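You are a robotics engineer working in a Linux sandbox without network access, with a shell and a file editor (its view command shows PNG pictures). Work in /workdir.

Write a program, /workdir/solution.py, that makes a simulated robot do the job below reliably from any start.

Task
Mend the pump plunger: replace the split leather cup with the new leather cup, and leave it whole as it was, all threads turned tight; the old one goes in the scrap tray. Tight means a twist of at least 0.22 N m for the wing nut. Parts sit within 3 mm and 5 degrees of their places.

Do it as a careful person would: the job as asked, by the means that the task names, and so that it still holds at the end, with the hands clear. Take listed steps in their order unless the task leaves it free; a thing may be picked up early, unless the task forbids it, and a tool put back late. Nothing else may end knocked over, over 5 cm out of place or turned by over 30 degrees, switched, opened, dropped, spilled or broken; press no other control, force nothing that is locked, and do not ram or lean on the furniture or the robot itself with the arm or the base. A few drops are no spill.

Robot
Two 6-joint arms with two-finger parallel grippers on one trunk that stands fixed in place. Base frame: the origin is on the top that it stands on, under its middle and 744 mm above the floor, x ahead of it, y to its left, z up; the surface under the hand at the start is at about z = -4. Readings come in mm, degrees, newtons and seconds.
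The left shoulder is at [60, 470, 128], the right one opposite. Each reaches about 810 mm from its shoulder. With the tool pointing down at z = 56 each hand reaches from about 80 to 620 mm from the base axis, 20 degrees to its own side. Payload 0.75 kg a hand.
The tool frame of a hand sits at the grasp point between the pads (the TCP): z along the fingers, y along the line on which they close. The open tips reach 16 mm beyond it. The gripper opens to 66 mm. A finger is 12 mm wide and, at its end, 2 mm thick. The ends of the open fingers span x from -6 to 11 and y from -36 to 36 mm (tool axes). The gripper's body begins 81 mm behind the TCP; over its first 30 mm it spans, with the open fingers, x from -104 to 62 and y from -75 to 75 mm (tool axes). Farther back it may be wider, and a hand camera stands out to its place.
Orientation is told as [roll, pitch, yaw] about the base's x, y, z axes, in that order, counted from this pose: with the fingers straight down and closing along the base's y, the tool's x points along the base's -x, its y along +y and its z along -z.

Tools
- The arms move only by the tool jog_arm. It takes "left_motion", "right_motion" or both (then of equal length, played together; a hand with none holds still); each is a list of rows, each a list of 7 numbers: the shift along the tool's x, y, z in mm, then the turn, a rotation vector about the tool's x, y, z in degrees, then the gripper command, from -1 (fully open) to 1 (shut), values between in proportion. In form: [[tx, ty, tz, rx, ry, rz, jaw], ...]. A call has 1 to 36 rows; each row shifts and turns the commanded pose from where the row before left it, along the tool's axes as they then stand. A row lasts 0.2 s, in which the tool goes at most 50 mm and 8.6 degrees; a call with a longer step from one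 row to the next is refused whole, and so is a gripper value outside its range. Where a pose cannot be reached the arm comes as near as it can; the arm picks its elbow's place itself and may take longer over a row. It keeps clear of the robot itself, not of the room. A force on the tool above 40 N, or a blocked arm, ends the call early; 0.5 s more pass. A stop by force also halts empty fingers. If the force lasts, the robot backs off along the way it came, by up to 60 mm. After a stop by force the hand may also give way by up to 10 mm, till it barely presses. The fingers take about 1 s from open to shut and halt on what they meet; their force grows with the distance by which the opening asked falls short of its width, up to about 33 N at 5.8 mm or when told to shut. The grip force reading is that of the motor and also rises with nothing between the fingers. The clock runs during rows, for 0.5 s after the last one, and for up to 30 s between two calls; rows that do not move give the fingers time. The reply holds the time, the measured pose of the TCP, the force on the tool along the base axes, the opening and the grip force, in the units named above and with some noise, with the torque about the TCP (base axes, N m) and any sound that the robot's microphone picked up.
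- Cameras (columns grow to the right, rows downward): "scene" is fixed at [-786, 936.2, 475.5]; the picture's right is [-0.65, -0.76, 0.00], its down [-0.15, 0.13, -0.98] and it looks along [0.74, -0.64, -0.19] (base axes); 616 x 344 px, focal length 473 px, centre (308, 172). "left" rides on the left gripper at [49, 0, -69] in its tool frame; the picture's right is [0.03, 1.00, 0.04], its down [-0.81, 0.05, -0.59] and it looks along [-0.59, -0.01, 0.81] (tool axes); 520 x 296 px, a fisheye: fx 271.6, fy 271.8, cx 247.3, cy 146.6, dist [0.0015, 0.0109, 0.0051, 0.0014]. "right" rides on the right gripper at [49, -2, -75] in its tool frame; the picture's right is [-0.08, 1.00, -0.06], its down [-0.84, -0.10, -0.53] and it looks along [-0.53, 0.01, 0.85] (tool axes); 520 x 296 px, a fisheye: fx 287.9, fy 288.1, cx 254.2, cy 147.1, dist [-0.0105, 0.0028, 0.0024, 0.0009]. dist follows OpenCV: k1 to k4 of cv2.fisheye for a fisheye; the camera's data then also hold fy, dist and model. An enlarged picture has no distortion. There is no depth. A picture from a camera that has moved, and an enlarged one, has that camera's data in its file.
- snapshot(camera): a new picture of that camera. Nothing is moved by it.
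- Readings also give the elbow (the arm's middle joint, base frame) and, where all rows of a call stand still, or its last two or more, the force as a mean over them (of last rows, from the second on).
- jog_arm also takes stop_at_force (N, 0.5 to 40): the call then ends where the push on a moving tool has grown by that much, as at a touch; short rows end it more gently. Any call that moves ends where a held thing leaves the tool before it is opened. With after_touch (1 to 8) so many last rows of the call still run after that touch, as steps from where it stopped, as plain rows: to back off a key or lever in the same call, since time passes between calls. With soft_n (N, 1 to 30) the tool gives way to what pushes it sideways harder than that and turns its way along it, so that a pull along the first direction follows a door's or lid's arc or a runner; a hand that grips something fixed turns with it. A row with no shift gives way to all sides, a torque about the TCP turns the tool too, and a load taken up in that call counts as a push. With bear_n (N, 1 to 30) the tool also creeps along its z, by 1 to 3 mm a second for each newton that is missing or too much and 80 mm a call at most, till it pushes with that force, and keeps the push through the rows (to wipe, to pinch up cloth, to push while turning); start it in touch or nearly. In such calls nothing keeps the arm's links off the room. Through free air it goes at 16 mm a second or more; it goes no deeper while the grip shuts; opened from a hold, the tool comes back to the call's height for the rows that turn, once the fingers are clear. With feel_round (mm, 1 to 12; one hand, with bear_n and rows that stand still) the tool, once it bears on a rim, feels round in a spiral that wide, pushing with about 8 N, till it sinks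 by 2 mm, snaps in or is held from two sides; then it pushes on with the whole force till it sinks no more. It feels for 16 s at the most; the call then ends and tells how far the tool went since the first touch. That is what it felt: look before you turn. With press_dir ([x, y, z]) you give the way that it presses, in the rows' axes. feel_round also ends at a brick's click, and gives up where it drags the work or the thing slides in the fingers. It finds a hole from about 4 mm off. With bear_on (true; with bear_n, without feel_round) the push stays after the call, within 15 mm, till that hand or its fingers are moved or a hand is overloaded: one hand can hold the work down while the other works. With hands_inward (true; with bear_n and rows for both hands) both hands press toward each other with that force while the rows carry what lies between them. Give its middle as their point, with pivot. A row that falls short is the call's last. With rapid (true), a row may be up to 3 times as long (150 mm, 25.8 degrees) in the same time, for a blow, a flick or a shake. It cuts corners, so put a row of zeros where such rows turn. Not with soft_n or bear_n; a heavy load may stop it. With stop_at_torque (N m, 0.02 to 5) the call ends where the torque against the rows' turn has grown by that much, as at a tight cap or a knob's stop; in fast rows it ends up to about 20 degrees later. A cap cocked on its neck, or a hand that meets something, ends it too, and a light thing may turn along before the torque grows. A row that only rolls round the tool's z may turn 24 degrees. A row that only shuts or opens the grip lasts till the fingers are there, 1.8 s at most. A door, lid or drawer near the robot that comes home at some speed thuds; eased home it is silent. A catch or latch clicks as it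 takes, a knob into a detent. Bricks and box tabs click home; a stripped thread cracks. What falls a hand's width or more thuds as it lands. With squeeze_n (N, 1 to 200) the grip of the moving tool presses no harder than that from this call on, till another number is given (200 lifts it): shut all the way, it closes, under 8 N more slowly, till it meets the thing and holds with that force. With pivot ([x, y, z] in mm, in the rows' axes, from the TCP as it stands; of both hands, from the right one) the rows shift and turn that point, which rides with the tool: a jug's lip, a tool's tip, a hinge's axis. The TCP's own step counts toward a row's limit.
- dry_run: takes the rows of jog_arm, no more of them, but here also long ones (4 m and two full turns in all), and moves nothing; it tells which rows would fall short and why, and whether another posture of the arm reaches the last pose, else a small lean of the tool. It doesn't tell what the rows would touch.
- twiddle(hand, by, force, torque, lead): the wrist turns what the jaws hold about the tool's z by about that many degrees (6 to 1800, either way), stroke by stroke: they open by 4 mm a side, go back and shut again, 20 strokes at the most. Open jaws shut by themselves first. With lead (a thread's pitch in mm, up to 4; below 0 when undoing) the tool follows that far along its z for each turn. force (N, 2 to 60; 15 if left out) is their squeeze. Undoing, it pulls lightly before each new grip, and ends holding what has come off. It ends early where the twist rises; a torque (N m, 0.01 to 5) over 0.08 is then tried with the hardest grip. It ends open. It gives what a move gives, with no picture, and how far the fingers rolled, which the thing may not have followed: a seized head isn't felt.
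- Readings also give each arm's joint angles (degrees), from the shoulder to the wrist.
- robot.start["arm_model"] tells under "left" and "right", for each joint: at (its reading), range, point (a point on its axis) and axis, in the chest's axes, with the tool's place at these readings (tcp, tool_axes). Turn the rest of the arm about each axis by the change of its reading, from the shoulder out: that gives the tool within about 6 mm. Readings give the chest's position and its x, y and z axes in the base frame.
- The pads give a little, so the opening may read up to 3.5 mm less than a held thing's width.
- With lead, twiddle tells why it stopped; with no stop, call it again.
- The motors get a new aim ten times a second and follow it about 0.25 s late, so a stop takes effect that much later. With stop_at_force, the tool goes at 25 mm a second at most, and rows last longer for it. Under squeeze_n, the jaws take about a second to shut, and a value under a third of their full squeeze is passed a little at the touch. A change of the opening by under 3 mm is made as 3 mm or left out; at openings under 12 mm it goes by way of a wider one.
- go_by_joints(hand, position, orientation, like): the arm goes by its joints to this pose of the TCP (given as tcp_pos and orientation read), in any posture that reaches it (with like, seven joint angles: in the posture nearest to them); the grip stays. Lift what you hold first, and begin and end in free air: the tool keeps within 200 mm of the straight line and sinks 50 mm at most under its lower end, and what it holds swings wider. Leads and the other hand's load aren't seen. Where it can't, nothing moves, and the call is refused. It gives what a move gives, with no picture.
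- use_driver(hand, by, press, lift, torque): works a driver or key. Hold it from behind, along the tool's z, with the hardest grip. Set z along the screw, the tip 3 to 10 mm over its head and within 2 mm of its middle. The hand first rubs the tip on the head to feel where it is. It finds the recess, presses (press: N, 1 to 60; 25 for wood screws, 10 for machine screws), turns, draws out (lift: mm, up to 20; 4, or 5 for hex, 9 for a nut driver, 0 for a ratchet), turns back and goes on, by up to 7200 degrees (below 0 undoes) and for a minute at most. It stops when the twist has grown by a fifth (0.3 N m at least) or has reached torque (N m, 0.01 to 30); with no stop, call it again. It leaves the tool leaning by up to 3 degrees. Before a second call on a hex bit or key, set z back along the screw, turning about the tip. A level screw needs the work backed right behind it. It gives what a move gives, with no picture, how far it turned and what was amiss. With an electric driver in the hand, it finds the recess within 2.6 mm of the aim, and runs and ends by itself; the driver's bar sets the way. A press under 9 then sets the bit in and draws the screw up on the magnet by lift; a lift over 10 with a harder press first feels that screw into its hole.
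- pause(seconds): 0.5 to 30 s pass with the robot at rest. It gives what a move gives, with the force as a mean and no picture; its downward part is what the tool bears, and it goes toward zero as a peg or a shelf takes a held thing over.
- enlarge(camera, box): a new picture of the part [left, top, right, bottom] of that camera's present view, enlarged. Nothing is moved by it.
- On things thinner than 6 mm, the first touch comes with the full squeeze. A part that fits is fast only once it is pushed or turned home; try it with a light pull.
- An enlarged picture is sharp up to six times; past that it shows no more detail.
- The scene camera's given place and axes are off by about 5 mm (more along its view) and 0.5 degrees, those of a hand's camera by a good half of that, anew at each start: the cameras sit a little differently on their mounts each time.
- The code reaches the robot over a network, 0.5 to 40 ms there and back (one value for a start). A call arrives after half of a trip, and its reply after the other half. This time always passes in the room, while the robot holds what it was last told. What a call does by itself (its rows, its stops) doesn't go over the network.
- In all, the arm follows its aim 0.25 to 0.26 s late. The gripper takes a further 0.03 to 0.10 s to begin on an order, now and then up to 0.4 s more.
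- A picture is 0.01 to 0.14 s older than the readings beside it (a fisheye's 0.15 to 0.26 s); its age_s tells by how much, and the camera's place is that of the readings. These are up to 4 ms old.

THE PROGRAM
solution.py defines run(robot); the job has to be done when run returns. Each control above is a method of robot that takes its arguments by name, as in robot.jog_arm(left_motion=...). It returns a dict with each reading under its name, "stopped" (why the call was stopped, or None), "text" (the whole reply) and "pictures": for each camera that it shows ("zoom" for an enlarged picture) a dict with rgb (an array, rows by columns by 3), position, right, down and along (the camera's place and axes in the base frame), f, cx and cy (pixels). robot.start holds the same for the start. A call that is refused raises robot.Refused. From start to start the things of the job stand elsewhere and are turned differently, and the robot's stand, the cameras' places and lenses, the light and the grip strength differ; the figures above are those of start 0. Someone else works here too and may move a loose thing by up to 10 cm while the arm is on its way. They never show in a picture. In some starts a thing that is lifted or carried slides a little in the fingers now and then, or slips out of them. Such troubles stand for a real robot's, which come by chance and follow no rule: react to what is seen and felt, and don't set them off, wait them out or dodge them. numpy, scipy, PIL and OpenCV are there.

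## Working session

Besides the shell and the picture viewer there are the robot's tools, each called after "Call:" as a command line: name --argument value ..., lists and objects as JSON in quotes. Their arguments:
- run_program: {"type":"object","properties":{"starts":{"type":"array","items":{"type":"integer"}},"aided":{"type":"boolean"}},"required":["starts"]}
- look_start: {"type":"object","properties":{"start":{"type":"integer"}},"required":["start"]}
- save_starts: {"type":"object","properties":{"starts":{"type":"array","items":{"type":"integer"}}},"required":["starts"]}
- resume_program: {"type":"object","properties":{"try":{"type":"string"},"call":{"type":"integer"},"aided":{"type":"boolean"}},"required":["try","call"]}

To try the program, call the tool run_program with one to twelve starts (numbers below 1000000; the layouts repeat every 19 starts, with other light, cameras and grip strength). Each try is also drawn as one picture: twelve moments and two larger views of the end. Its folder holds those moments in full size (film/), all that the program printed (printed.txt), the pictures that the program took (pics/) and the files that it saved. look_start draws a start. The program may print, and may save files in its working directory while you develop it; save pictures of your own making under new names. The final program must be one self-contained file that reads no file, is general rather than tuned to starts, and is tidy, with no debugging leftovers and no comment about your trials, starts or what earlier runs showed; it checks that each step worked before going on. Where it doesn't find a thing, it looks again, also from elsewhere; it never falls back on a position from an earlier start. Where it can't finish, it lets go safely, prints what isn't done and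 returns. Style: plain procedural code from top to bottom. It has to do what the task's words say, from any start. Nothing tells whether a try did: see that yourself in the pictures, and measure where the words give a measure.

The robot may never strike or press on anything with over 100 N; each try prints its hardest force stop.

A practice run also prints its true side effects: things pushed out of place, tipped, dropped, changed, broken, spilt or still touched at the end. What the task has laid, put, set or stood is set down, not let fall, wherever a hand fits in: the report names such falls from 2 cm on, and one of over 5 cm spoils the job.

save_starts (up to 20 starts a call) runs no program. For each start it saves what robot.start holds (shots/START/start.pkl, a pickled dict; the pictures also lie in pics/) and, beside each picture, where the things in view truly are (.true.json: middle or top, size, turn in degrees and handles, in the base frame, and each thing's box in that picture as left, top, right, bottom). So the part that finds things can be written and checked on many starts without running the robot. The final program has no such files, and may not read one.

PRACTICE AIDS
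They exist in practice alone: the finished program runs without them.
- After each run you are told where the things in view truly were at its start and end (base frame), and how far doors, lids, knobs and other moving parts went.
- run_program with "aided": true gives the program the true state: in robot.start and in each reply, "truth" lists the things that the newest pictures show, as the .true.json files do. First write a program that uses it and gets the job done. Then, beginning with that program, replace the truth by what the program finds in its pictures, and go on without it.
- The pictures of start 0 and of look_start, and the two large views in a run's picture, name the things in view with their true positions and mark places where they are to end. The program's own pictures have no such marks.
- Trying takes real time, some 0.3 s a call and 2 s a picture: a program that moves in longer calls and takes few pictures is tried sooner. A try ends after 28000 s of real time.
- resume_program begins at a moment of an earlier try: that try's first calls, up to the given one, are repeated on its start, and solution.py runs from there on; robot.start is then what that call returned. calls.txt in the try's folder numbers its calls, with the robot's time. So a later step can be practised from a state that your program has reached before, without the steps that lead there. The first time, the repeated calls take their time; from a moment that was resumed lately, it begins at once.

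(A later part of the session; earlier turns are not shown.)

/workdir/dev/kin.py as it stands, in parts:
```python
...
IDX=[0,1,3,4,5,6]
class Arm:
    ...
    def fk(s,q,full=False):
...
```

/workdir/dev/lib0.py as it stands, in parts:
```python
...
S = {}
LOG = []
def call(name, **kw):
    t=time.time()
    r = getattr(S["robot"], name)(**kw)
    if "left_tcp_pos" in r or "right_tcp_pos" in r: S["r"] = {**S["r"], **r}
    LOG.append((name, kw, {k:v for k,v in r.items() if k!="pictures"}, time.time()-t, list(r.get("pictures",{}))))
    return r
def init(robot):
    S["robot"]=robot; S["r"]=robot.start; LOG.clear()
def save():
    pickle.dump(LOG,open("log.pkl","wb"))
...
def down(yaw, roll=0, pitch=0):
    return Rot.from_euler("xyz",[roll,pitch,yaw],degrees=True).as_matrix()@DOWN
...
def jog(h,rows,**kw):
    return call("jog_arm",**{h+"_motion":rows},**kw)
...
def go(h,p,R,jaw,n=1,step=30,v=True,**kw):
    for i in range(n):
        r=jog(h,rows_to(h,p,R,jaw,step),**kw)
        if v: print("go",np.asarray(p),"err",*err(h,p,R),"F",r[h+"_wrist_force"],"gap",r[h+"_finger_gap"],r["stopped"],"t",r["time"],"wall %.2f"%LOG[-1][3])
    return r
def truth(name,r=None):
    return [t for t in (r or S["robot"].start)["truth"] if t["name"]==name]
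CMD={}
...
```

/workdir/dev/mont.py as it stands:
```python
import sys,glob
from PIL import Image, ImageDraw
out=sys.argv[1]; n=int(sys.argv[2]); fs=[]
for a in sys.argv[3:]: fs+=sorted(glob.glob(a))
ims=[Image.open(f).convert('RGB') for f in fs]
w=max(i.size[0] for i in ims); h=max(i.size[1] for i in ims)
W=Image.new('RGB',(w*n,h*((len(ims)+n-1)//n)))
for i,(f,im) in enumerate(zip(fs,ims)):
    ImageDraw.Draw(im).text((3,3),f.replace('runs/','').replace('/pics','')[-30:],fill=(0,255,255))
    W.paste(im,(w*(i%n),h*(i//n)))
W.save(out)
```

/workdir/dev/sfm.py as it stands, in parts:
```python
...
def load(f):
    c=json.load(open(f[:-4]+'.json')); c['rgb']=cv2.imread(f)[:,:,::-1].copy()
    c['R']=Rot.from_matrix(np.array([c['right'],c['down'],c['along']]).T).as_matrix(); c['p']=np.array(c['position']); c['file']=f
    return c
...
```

```bash
cd /workdir; cat > dev/fitm.py <<'EOF'
from sfm import *
for s in (1,10,9):
    C=pickle.load(open(f'dev/ba{s}.pkl','rb')); st=pickle.load(open(f'shots/{s}/start.pkl','rb')); A=Arm(st,'left')
    for c in C:
        c['q']=np.radians(c['r']['left_joint angles'])[IDX]; c['fk']=A.fk(c['q'],True)
        p,R,J,P,Ax=c['fk']
        pts=[(2,(P[1]+P[2])/2,.8),(3,(P[2]+P[4])/2,.75),(6,P[5],.9)]
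        c['g']=np.array([sum(m*9.81*np.cross(x-P[j],[0,0,-1])@Ax[j]/1000 for k,x,m in pts if j<k) for j in range(6)])
    def res(x,mask):
        y=np.zeros(24);y[mask]=x;out=[]
        for c in C:
            p0,R0=c['fk'][:2]
            p,R,_=A.fk(c['q']+np.radians(y[:6]+y[18:24]*c['g']))
            cp=p+R@(R0.T@(c['p']-p0)+y[6:9]); cR=R@Rot.from_rotvec(y[9:12],degrees=True).as_matrix()@R0.T@c['R']
            B=Rot.from_rotvec([y[16],y[17],0],degrees=True).as_matrix()
            cp=B@(cp-[60,470,0])*(1+y[15]/100)+[60,470,0]+y[12:15];cR=B@cR
            dR=cR@c['Rt'].T; t=(p0-c['p'])*2
            out.append(np.r_[cp-c['pt']+dR@t-t,Rot.from_matrix(dR).as_rotvec(degrees=True)*2])
        return np.r_[np.ravel(out),y*np.r_[[.02]*6,[.05]*3,[.5]*3,[.001]*4,[.02]*8]]
    for name,mask in (('off+cam',list(range(16))),('+sag',list(range(16))+[19,20]),('+base',list(range(18))),('all',list(range(24)))):
        o=least_squares(res,np.zeros(len(mask)),args=(mask,),loss='soft_l1',f_scale=.3)
        r=o.fun[:-24].reshape(-1,6); print(s,name,'rms',np.sqrt((r**2).mean(0)),'med',np.median(abs(r),0),'\n    ',o.x)
EOF
time python3 dev/fitm.py
```

```text
1 off+cam rms [0.28 0.22 0.23 0.29 0.19 0.26] med [0.17 0.13 0.13 0.13 0.14 0.14] 
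     [-0.27 -0.09 -0.66  1.24  0.18  0.5   2.62  0.43  0.75  0.17 -0.26  0.02  1.76 -0.51 -0.44 -0.08]
1 +sag rms [0.31 0.19 0.23 0.22 0.18 0.25] med [0.17 0.13 0.15 0.12 0.14 0.14] 
     [-0.24 -0.55 -0.64  1.22  0.26  0.53  2.56  0.59  0.49  0.2  -0.25  0.02  2.04 -1.06 -1.87  0.01  0.03  0.04]
1 +base rms [0.18 0.17 0.12 0.31 0.19 0.08] med [0.13 0.11 0.07 0.14 0.09 0.03] 
     [-0.01 -0.35 -0.62  0.86  0.07  0.72  2.65  0.26  0.3   0.11 -0.29  0.    0.84 -0.12  0.1  -0.18  0.15  0.55]
1 all rms [0.2  0.16 0.13 0.21 0.16 0.07] med [0.13 0.11 0.09 0.06 0.1  0.03] 
     [ 0.02 -0.76 -0.7   0.83  0.13  0.75  2.58  0.4   1.44  0.12 -0.28  0.    1.06 -0.6   0.03 -0.06  0.1   0.55 -0.    0.03  0.07  0.54  0.2   0.  ]
10 off+cam rms [0.14 0.17 0.16 0.3  0.14 0.09] med [0.09 0.11 0.11 0.16 0.1  0.07] 
     [-0.03  0.44 -0.35 -2.76 -1.75  0.98  0.99  0.23 -4.38  0.07 -0.14 -0.04 -5.9   0.53  0.72 -0.83]
10 +sag rms [0.16 0.2  0.14 0.15 0.09 0.09] med [0.1  0.13 0.09 0.08 0.07 0.07] 
     [ 0.   -0.17 -0.2  -2.78 -1.69  1.01  0.89  0.36 -4.77  0.1  -0.13 -0.03 -5.58 -0.15 -0.77 -0.65  0.05  0.02]
10 +base rms [0.14 0.17 0.17 0.31 0.11 0.1 ] med [0.09 0.11 0.12 0.14 0.09 0.07] 
     [-0.03  0.24 -0.33 -2.75 -1.76  0.97  1.01  0.23 -4.39  0.07 -0.15 -0.03 -5.97  0.77  0.78 -0.84  0.18  0.05]
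10 all rms [0.16 0.19 0.14 0.15 0.08 0.09] med [0.1  0.12 0.08 0.08 0.06 0.06] 
     [ 0.01 -0.27 -0.16 -2.78 -1.7   1.02  0.9   0.35 -2.55  0.1  -0.13 -0.03 -5.72 -0.06  1.49 -0.67  0.08  0.03  0.    0.06  0.02  0.53  0.54  0.  ]
9 off+cam rms [0.2  0.2  0.17 0.36 0.21 0.1 ] med [0.1  0.1  0.11 0.19 0.11 0.07] 
     [-0.49  0.67 -0.7  -0.01 -1.22 -3.76  0.99 -1.48  2.78 -0.09  0.3   0.04 -4.98  1.71  0.26 -0.41]
9 +sag rms [0.19 0.21 0.16 0.23 0.14 0.09] med [0.11 0.12 0.09 0.09 0.09 0.07] 
     [-0.44  0.02 -0.62 -0.04 -1.19 -3.71  0.86 -1.28  2.5  -0.05  0.32  0.04 -4.6   1.21 -1.15 -0.15  0.06  0.06]
9 +base rms [0.19 0.2  0.17 0.36 0.19 0.12] med [0.11 0.08 0.12 0.19 0.12 0.08] 
     [-0.54  0.6  -0.68  0.06 -1.21 -3.82  1.01 -1.44  2.78 -0.07  0.3   0.04 -4.83  1.77  0.14 -0.39  0.07 -0.06]
9 all rms [0.19 0.21 0.15 0.22 0.15 0.1 ] med [0.11 0.11 0.08 0.1  0.1  0.07] 
     [-0.46  0.05 -0.6  -0.02 -1.19 -3.73  0.85 -1.26  3.67 -0.04  0.32  0.04 -4.49  1.18  0.01 -0.15 -0.02 -0.05  0.    0.06  0.05  0.43  0.14  0.  ]
real	0m59.147s
user	1m5.471s
sys	0m0.076s
```

Call:
run_program --starts '[10,9]' --aided true

```text
start 10: the program ran to its end; ended at 122 s after 163 calls; force stops 0; side effects: none; picture: runs/005_start10/film.png
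truly, at the start (base frame, mm): leather cup middle [270.0, 193.0, 0.0], turned 141.0 degrees; leather cup middle [180.0, 42.0, 103.0], turned -83.0 degrees; brass follower middle [180.0, 42.0, 118.0], turned -83.0 degrees; steel collar middle [180.0, 42.0, 130.0], turned -83.0 degrees; wing nut middle [180.0, 42.0, 146.0], turned 46.0 degrees; split leather cup middle [180.0, 42.0, 83.0], turned -83.0 degrees; scrap top [96.0, -214.0, -4.0], turned -118.0 degrees; plunger leaflet middle [443.0, 103.0, 122.0], turned -86.0 degrees; scrap tray middle [96.0, -214.0, 5.0], turned -118.0 degrees
truly, at the end (base frame, mm): leather cup middle [270.0, 193.0, 0.0], turned 141.0 degrees; brass spacer middle [180.0, 42.0, 99.0], turned -83.0 degrees; leather cup middle [180.0, 42.0, 103.0], turned -83.0 degrees; brass follower middle [180.0, 42.0, 118.0], turned -83.0 degrees; steel collar middle [180.0, 42.0, 130.0], turned -83.0 degrees; wing nut middle [180.0, 42.0, 146.0], turned 46.0 degrees; split leather cup middle [180.0, 42.0, 83.0], turned -83.0 degrees; scrap top [96.0, -214.0, -4.0], turned -118.0 degrees; plunger leaflet middle [443.0, 103.0, 122.0], turned -86.0 degrees; scrap tray middle [96.0, -214.0, 5.0], turned -118.0 degrees
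eft_joint angles: [72.9, 26.1, 0.0, 54.7, 0.1, 100.5, 43.2]
left_elbow: [115.0, 293.0, 371.0]
right_tcp_pos: [253.6, -349.8, 297.8]
right_orientation: [0.6, 0.4, -0.4]
right_wrist_force: [7.2, 4.9, 6.5]
right_torque: [0.01, -0.17, -0.04]
right_finger_gap: 65.9
right_grip_force: 0.1
right_joint angles: [31.2, -23.3, 0.0, 99.7, 0.8, 103.6, 31.7]
right_elbow: [4.9, -503.0, 427.0]
chest position: [-0.0, -0.1, 128.1]
chest axes: [[1.0, 0.0, 0.0], [0.0, 1.0, 0.0], [0.0, 0.0, 1.0]]
time: 4.1
left_tcp_pos: [200.7, 12.3, 219.4]
left_orientation: [0.7, 0.8, -29.7]
left_wrist_force: [-5.3, 16.6, -6.3]
left_torque: [0.1, -0.01, 0.02]
left_finger_gap: 65.9
left_grip_force: 0.0
left_joint angles: [72.9, 26.4, 0.0, 54.3, 0.1, 100.5, 43.2]
left_elbow: [115.0, 292.1, 370.0]
right_tcp_pos: [253.6, -349.8, 297.8]
right_orientation: [0.6, 0.4, -0.4]
right_wrist_force: [6.6, 5.1, 5.2]
right_torque: [0.04, -0.16, -0.04]
right_finger_gap: 65.9
right_grip_force: 0.0
right_joint angles: [31.2, -23.3, 0.0, 99.7, 0.8, 103.6, 31.7]
right_elbow: [4.9, -503.0, 427.0]
chest position: [-0.0, -0.1, 128.1]
chest axes: [[1.0, 0.0, 0.0], [0.0, 1.0, 0.0], [0.0, 0.0, 1.0]]
time: 63.5
left_tcp_pos: [198.3, 201.0, 62.4]
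left_orientation: [0.9, 1.7, -29.8]
left_wrist_force: [4.1, -9.8, -1.2]
left_torque: [0.26, 0.19, 0.09]
left_finger_gap: 65.9
left_grip_force: 0.0
left_joint angles: [62.7, -0.1, 0.0, 123.7, 0.2, 58.3, 32.8]
left_elbow: [87.0, 417.0, 428.2]
right_tcp_pos: [253.5, -349.8, 297.7]
right_orientation: [0.6, 0.4, -0.4]
right_wrist_force: [6.4, 5.0, 5.6]
right_torque: [0.03, -0.18, -0.05]
right_finger_gap: 65.9
right_grip_force: 0.0
right_joint angles: [31.2, -23.3, 0.0, 99.7, 0.8, 103.6, 31.7]
right_elbow: [4.9, -503.0, 427.0]
chest position: [-0.0, -0.1, 128.1]
chest axes: [[1.0, 0.0, 0.0], [0.0, 1.0, 0.0], [0.0, 0.0, 1.0]]
time: 64.2
left_tcp_pos: [198.1, 201.7, 61.8]
left_orientation: [1.0, 1.7, -29.8]
left_wrist_force: [4.0, -9.5, -0.8]
left_torque: [0.28, 0.24, 0.05]
left_finger_gap: 65.9
left_grip_force: 0.0
left_joint angles: [62.7, -0.1, 0.0, 123.8, 0.2, 58.2, 32.8]
left_elbow: [87.0, 417.0, 428.2]
right_tcp_pos: [253.5, -349.8, 297.7]
right_orientation: [0.6, 0.4, -0.4]
right_wrist_force: [6.6, 4.8, 5.6]
right_torque: [0.02, -0.17, -0.06]
right_finger_gap: 65.9
right_grip_force: 0.0
right_joint angles: [31.2, -23.3, 0.0, 99.7, 0.8, 103.6, 31.7]
right_elbow: [4.9, -503.0, 427.0]
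chest position: [-0.0, -0.1, 128.1]
chest axes: [[1.0, 0.0, 0.0], [0.0, 1.0, 0.0], [0.0, 0.0, 1.0]]

start 9: the program ran to its end; ended at 124 s after 163 calls; force stops 0; side effects: none; picture: runs/005_start9/film.png
truly, at the start (base frame, mm): leather cup middle [218.0, 74.0, 86.0], turned -89.0 degrees; leather cup middle [244.0, 192.0, -2.0], turned 93.0 degrees; brass follower middle [218.0, 74.0, 124.0], turned -89.0 degrees; steel collar middle [218.0, 74.0, 137.0], turned -89.0 degrees; wing nut middle [218.0, 74.0, 153.0], turned -11.0 degrees; split leather cup middle [218.0, 74.0, 108.0], turned -89.0 degrees; scrap top [158.0, -166.0, -6.0], turned -54.0 degrees; plunger leaflet middle [509.0, 213.0, 129.0], turned -98.0 degrees; scrap tray middle [158.0, -166.0, 2.0], turned -54.0 degrees
truly, at the end (base frame, mm): leather cup middle [218.0, 74.0, 86.0], turned -89.0 degrees; brass spacer middle [218.0, 74.0, 103.0], turned -89.0 degrees; leather cup middle [244.0, 192.0, -2.0], turned 93.0 degrees; brass follower middle [218.0, 74.0, 124.0], turned -89.0 degrees; steel collar middle [218.0, 74.0, 137.0], turned -89.0 degrees; wing nut middle [218.0, 74.0, 153.0], turned -11.0 degrees; split leather cup middle [218.0, 74.0, 108.0], turned -89.0 degrees; scrap top [158.0, -166.0, -6.0], turned -54.0 degrees; plunger leaflet middle [509.0, 213.0, 129.0], turned -98.0 degrees; scrap tray middle [158.0, -166.0, 2.0], turned -54.0 degrees
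e: 0.1
left_joint angles: [72.8, 26.4, 0.0, 54.1, 0.1, 100.9, 43.1]
left_elbow: [114.9, 292.1, 369.9]
right_tcp_pos: [251.0, -348.6, 298.9]
right_orientation: [0.3, 0.4, 0.1]
right_wrist_force: [6.4, 5.9, 7.7]
right_torque: [-0.09, -0.01, -0.07]
right_finger_gap: 66.0
right_grip_force: 0.2
right_joint angles: [32.0, -23.4, 0.0, 99.5, 0.5, 104.0, 32.0]
right_elbow: [5.1, -504.0, 427.0]
chest position: [0.0, -0.2, 128.0]
chest axes: [[1.0, 0.0, 0.0], [0.0, 1.0, 0.0], [0.0, 0.0, 1.0]]
time: 4.4
left_tcp_pos: [200.7, 12.7, 219.8]
left_orientation: [0.9, 1.0, -29.7]
left_wrist_force: [-4.8, 17.0, -6.2]
left_torque: [0.32, 0.11, 0.03]
left_finger_gap: 66.0
left_grip_force: 0.1
left_joint angles: [72.9, 26.5, 0.0, 54.0, 0.1, 100.8, 43.1]
left_elbow: [115.0, 291.1, 369.9]
right_tcp_pos: [251.0, -348.6, 298.9]
right_orientation: [0.3, 0.4, 0.1]
right_wrist_force: [7.6, 5.5, 6.9]
right_torque: [-0.05, 0.0, -0.04]
right_finger_gap: 66.0
right_grip_force: 0.1
right_joint angles: [32.0, -23.4, 0.0, 99.6, 0.5, 104.0, 32.0]
right_elbow: [5.1, -504.0, 427.0]
chest position: [0.0, -0.2, 128.0]
chest axes: [[1.0, 0.0, 0.0], [0.0, 1.0, 0.0], [0.0, 0.0, 1.0]]
time: 65.0
left_tcp_pos: [198.5, 200.7, 64.3]
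left_orientation: [0.7, 1.3, -29.8]
left_wrist_force: [3.4, -8.9, -0.1]
left_torque: [0.2, 0.17, 0.07]
left_finger_gap: 66.0
left_grip_force: 0.0
left_joint angles: [62.7, -0.4, 0.0, 123.7, 0.2, 58.2, 32.8]
left_elbow: [85.9, 418.9, 428.0]
right_tcp_pos: [250.9, -348.6, 298.9]
right_orientation: [0.3, 0.4, 0.1]
right_wrist_force: [7.6, 5.3, 6.1]
right_torque: [-0.06, -0.02, -0.06]
right_finger_gap: 66.0
right_grip_force: 0.1
right_joint angles: [32.0, -23.4, 0.0, 99.6, 0.5, 104.0, 32.0]
right_elbow: [5.1, -504.0, 427.0]
chest position: [0.0, -0.2, 128.0]
chest axes: [[1.0, 0.0, 0.0], [0.0, 1.0, 0.0], [0.0, 0.0, 1.0]]
time: 65.7
left_tcp_pos: [198.5, 201.2, 63.8]
left_orientation: [0.7, 1.3, -29.8]
left_wrist_force: [2.4, -9.7, -0.1]
left_torque: [0.26, 0.16, 0.09]
left_finger_gap: 66.0
left_grip_force: 0.0
left_joint angles: [62.7, -0.4, 0.0, 123.8, 0.2, 58.1, 32.8]
left_elbow: [85.9, 418.9, 428.0]
right_tcp_pos: [250.9, -348.6, 298.9]
right_orientation: [0.3, 0.4, 0.1]
right_wrist_force: [7.4, 6.1, 6.6]
right_torque: [-0.07, 0.01, -0.04]
right_finger_gap: 66.0
right_grip_force: 0.0
right_joint angles: [32.0, -23.4, 0.0, 99.6, 0.5, 104.0, 32.0]
right_elbow: [5.1, -504.0, 427.0]
chest position: [0.0, -0.2, 128.0]
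chest axes: [[1.0, 0.0, 0.0], [0.0, 1.0, 0.0], [0.0, 0.0, 1.0]]
```

```bash
cd /workdir; python3 dev/a2.py; grep -E "^time|left_tcp|left_ori" runs/005_start10/printed.txt
```

```text
10 [-0.11 -2.87  0.34 -0.12 -0.52 -0.27] [ 0.05 -0.02 -0.96  0.    0.44  0.13] [ 0.19 -2.87  0.47 -0.23 -0.45  0.21] [-0.08 -0.11 -0.94  0.32  0.53  0.03]
10 [-0.25 -2.1   0.36  0.02 -0.34 -0.39] [ 0.07  0.14 -0.86  0.13  0.31  0.24] [-0.32 -1.79  0.12 -0.04 -0.26 -0.35] [ 0.24  0.36 -1.    0.09  0.29  0.34]
9 [-0.09 -2.88  0.28 -0.22 -0.34 -0.1 ] [ 0.14 -0.18 -0.72  0.2   0.15  0.24] [-0.31 -2.67  0.11 -0.02 -0.36 -0.36] [ 0.23 -0.07 -0.91  0.13  0.38  0.41]
9 [-0.24 -1.96  0.28 -0.04 -0.29 -0.22] [ 0.21  0.14 -0.81  0.11  0.18  0.22] [-0.07 -1.47 -0.08 -0.3  -0.36  0.15] [ 0.39  0.29 -0.87  0.3   0.12  0.48]
time: 3.4
left_tcp_pos: [200.6, 13.9, 219.7]
left_orientation: [0.8, 0.9, -29.6]
time: 4.1
left_tcp_pos: [200.7, 12.3, 219.4]
left_orientation: [0.7, 0.8, -29.7]
time: 63.5
left_tcp_pos: [198.3, 201.0, 62.4]
left_orientation: [0.9, 1.7, -29.8]
time: 64.2
left_tcp_pos: [198.1, 201.7, 61.8]
left_orientation: [1.0, 1.7, -29.8]
```

View /workdir/pics/m6.png

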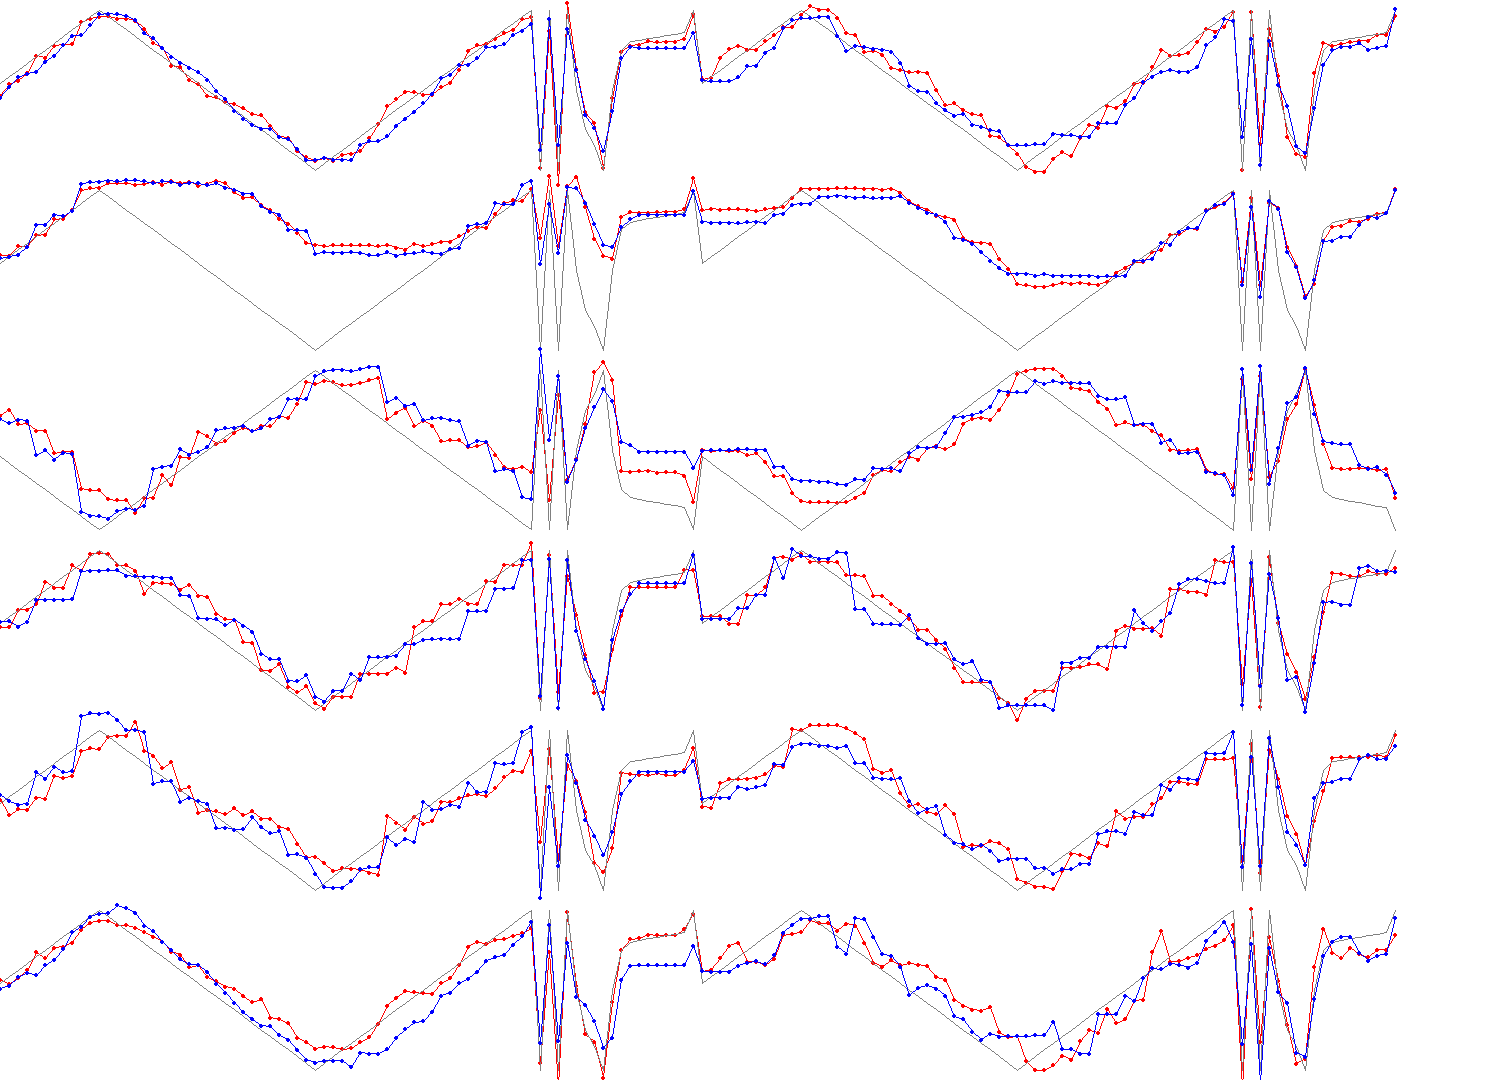

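```bash
cd /workdir
cat >> dev/lib0.py <<'EOF'
def szoom(p,w=40):
    sc=S["robot"].start["pictures"]["scene"]
    d=np.array(p)-sc["position"]; z=d@sc["along"]
    u,v=sc["cx"]+sc["f"]*(d@sc["right"])/z, sc["cy"]+sc["f"]*(d@sc["down"])/z
    return call("enlarge",camera="scene",box=[u-w,v-w*.7,u+w,v+w*.7])
def dbg(*a):
    print(*a,file=open("dbg.txt","a"))
def brief(h,r):
    other="left" if h=="right" else "right"
    dbg(LOG[-1][0]," | ".join(l.replace(h+"_","") for l in r["text"].split("\n") if not l.startswith((other,"chest",h+"_elbow",h+" joints allow",h+"_joint"))))
EOF
cat dev/lib0.py - > solution.py <<'EOF'
def run(robot):
    init(robot); CMD.clear()
    h="left"
    r=go("right",[250,-350,300],down(0),-1,v=False)
    R=down(20,0,1)
    szoom([222,-11,130])
    go(h,[223.5,-11,220],R,-1,n=1,v=False)
    go(h,[223.5,-11,195],R,-1,n=3,v=False)
    r=go(h,[223.5,-11,170],R,-1,n=3,step=5,v=False); brief(h,r)
    szoom([222,-11,170]); call("enlarge",camera=h,box=[170,60,330,200])
    r=jog(h,[[0,0,0,0,0,0,1]]*3,squeeze_n=15); brief(h,r)
    szoom([222,-11,170]); r=call("enlarge",camera=h,box=[170,60,330,200]); dbg(truth("wing nut",r))
    for by in (-360,-1800,-1800):
        r=call("twiddle",hand=h,by=by,lead=-1.25); brief(h,r)
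        szoom([222,-11,170]); r=call("enlarge",camera=h,box=[170,60,330,200]); dbg(truth("wing nut",r))
    save()
EOF
```

```text
(no output)
```

Call:
run_program --starts '[1]' --aided true

```text
start 1: the program ran to its end; ended at 93 s after 23 calls; force stops 0; side effects: pl nut was turned back after it was tightened; picture: runs/006_start1/film.png
truly, at the start (base frame, mm): leather cup middle [229.0, 146.0, 7.0], turned -176.0 degrees; leather cup middle [222.0, -11.0, 114.0], turned -86.0 degrees; brass follower middle [222.0, -11.0, 129.0], turned -86.0 degrees; steel collar middle [222.0, -11.0, 141.0], turned -86.0 degrees; wing nut middle [222.0, -11.0, 158.0], turned -70.0 degrees; split leather cup middle [222.0, -11.0, 92.0], turned -86.0 degrees; scrap top [128.0, -164.0, 3.0], turned -95.0 degrees; plunger leaflet middle [463.0, 5.0, 132.0], turned -80.0 degrees; scrap tray middle [128.0, -164.0, 11.0], turned -95.0 degrees
truly, at the end (base frame, mm): leather cup middle [229.0, 146.0, 7.0], turned -176.0 degrees; leather cup middle [222.0, -11.0, 114.0], turned -86.0 degrees; brass follower middle [222.0, -11.0, 129.0], turned -86.0 degrees; steel collar middle [222.0, -11.0, 141.0], turned -86.0 degrees; wing nut middle [222.0, -11.0, 158.0], turned 80.0 degrees; split leather cup middle [222.0, -11.0, 92.0], turned -86.0 degrees; scrap top [128.0, -164.0, 3.0], turned -95.0 degrees; plunger leaflet middle [463.0, 5.0, 132.0], turned -80.0 degrees; scrap tray middle [128.0, -164.0, 11.0], turned -95.0 degrees
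```

```bash
cd /workdir; cat runs/006_start1/dbg.txt; python3 dev/mont.py pics/m7.png 4 'runs/006_start1/pics/*zoom.png'
```

```text
jog_arm time: 8.9 | tcp_pos: [222.9, -10.7, 170.8] | orientation: [0.0, 1.0, 19.9] | wrist_force: [4.9, -18.2, 5.5] | torque: [0.09, 0.1, -0.01] | finger_gap: 65.9 | grip_force: 0.0
jog_arm time: 11.3 | tcp_pos: [223.4, -9.8, 170.7] | orientation: [0.2, 1.2, 19.9] | wrist_force: [6.0, -18.3, 6.9] | mean force: [4.62, -14.47, 4.32] | torque: [0.27, 0.21, 0.0] | finger_gap: 41.4 | grip_force: 13.4
[{'name': 'wing nut', 'centre': [222.0, -11.0, 158.0], 'size': [42.0, 17.0, 22.0], 'yaw': -70.0, 'tilt': 0, 'foot_top_z': [147.0, 169.0]}]
twiddle time: 33.8 | tcp_pos: [223.4, -10.8, 168.3] | orientation: [0.5, 1.3, 48.0] | wrist_force: [3.1, -7.4, 2.9] | mean force: [3.13, -7.29, 3.61] | torque: [0.23, 0.09, -0.04] | finger_gap: 16.3 | grip_force: 12.7 | fingers rolled: -60.0 | strokes: 1 | stopped: the grip shut on nothing
[{'name': 'wing nut', 'centre': [222.0, -11.0, 158.0], 'size': [42.0, 17.0, 22.0], 'yaw': 45.0, 'tilt': 0, 'foot_top_z': [147.0, 170.0]}]
twiddle time: 88.9 | tcp_pos: [226.5, -7.1, 218.3] | orientation: [0.2, 1.6, 59.0] | wrist_force: [-0.2, 1.3, -3.6] | torque: [-0.31, -0.05, -0.04] | finger_gap: 65.5 | grip_force: 0.1 | stopped: the force on the tool changed by as much as was asked; the commanded pose is now the measured one | fingers rolled: -83.0 | strokes: 3
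[{'name': 'wing nut', 'centre': [222.0, -11.0, 158.0], 'size': [42.0, 17.0, 22.0], 'yaw': 80.0, 'tilt': 0, 'foot_top_z': [147.0, 170.0]}]
twiddle time: 93.3 | tcp_pos: [226.0, -6.8, 221.1] | orientation: [0.2, 1.6, 59.0] | wrist_force: [-1.5, 6.5, -5.4] | mean force: [-1.67, 5.98, -5.1] | torque: [-0.07, 0.0, 0.0] | finger_gap: 0.0 | grip_force: 7.8 | fingers rolled: 0.0 | strokes: 0 | stopped: the jaws are shut, and hold nothing
[{'name': 'wing nut', 'centre': [222.0, -11.0, 158.0], 'size': [42.0, 17.0, 22.0], 'yaw': 80.0, 'tilt': 0, 'foot_top_z': [147.0, 170.0]}]
```

View /workdir/pics/m7.png

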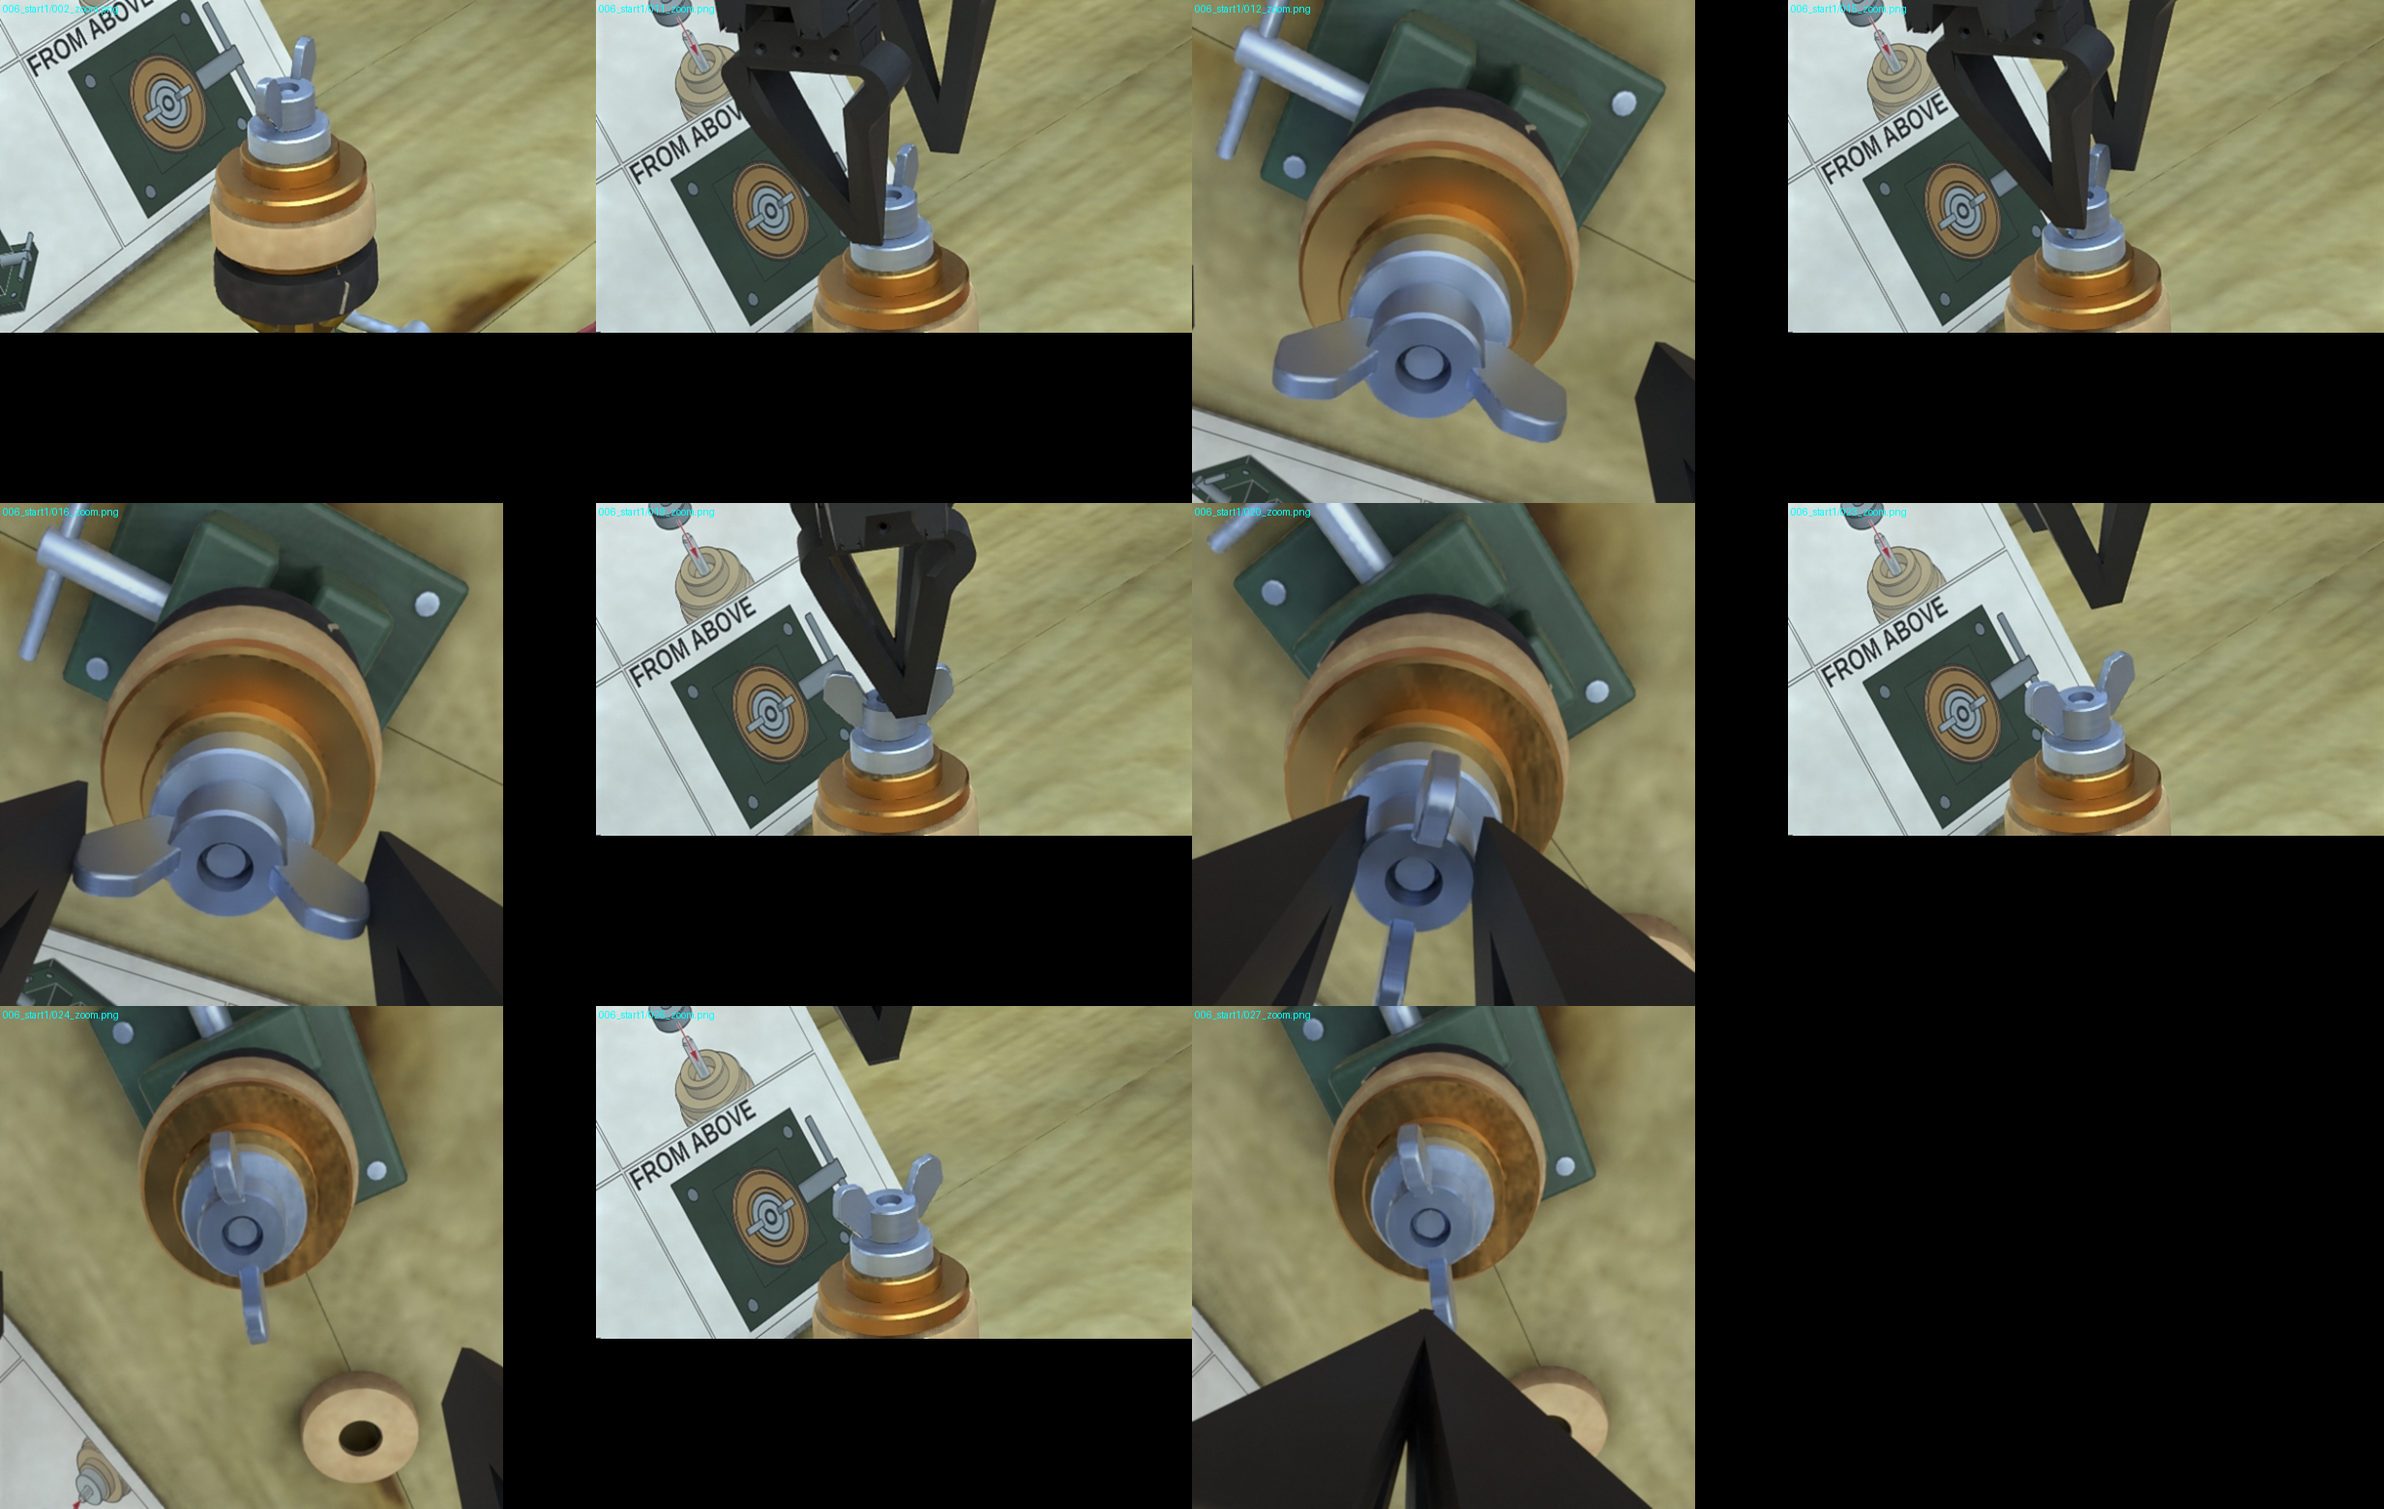

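```bash
cd /workdir; cat dev/lib0.py - > solution.py <<'EOF'
def run(robot):
    init(robot); CMD.clear()
    h="left"
    r=go("right",[250,-350,300],down(0),-1,v=False)
    R=down(20,0,1)
    go(h,[223.5,-11,220],R,-1,n=1,v=False)
    go(h,[223.5,-10,195],R,-1,n=3,v=False)
    r=go(h,[223.5,-10,170],R,-1,n=2,step=5,v=False); brief(h,r)
    def show(r):
        z=szoom([222,-11,170],30)
        t=truth("wing nut",z)
        dbg(r["time"],r[h+"_tcp_pos"],r[h+"_orientation"],r[h+"_wrist_force"],r[h+"_torque"],r[h+"_finger_gap"],r["stopped"],[k for k in r if "sound" in k or "heard" in k],[(x["centre"],x["yaw"],x["tilt"],x["foot_top_z"]) for x in t])
    for i in range(22):
        r=jog(h,[[0,0,0,0,0,0,-1]]+[[0,0,0,0,0,20,-1]]*9+[[0,0,0,0,0,0,-1]]); show(r)
        r=jog(h,[[0,0,0,0,0,0,1]]*2+[[0,0,-.07,0,0,-20,1]]*9,squeeze_n=200 if i==0 else 15); show(r)
    save()
EOF
```

```text
(no output)
```

Call:
run_program --starts '[1]' --aided true

```text
start 1: the program ran to its end; ended at 205 s after 95 calls; force stops 0; side effects: none; picture: runs/007_start1/film.png
truly, at the start (base frame, mm): leather cup middle [229.0, 146.0, 7.0], turned -176.0 degrees; leather cup middle [222.0, -11.0, 114.0], turned -86.0 degrees; brass follower middle [222.0, -11.0, 129.0], turned -86.0 degrees; steel collar middle [222.0, -11.0, 141.0], turned -86.0 degrees; wing nut middle [222.0, -11.0, 158.0], turned -70.0 degrees; split leather cup middle [222.0, -11.0, 92.0], turned -86.0 degrees; scrap top [128.0, -164.0, 3.0], turned -95.0 degrees; plunger leaflet middle [463.0, 5.0, 132.0], turned -80.0 degrees; scrap tray middle [128.0, -164.0, 11.0], turned -95.0 degrees
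truly, at the end (base frame, mm): leather cup middle [229.0, 146.0, 7.0], turned -176.0 degrees; leather cup middle [222.0, -11.0, 114.0], turned -86.0 degrees; brass follower middle [222.0, -11.0, 129.0], turned -86.0 degrees; steel collar middle [222.0, -11.0, 141.0], turned -86.0 degrees; wing nut middle [222.0, -11.0, 161.0], turned -29.0 degrees; split leather cup middle [222.0, -11.0, 92.0], turned -86.0 degrees; scrap top [128.0, -164.0, 3.0], turned -95.0 degrees; plunger leaflet middle [463.0, 5.0, 132.0], turned -80.0 degrees; scrap tray middle [128.0, -164.0, 11.0], turned -95.0 degrees
```

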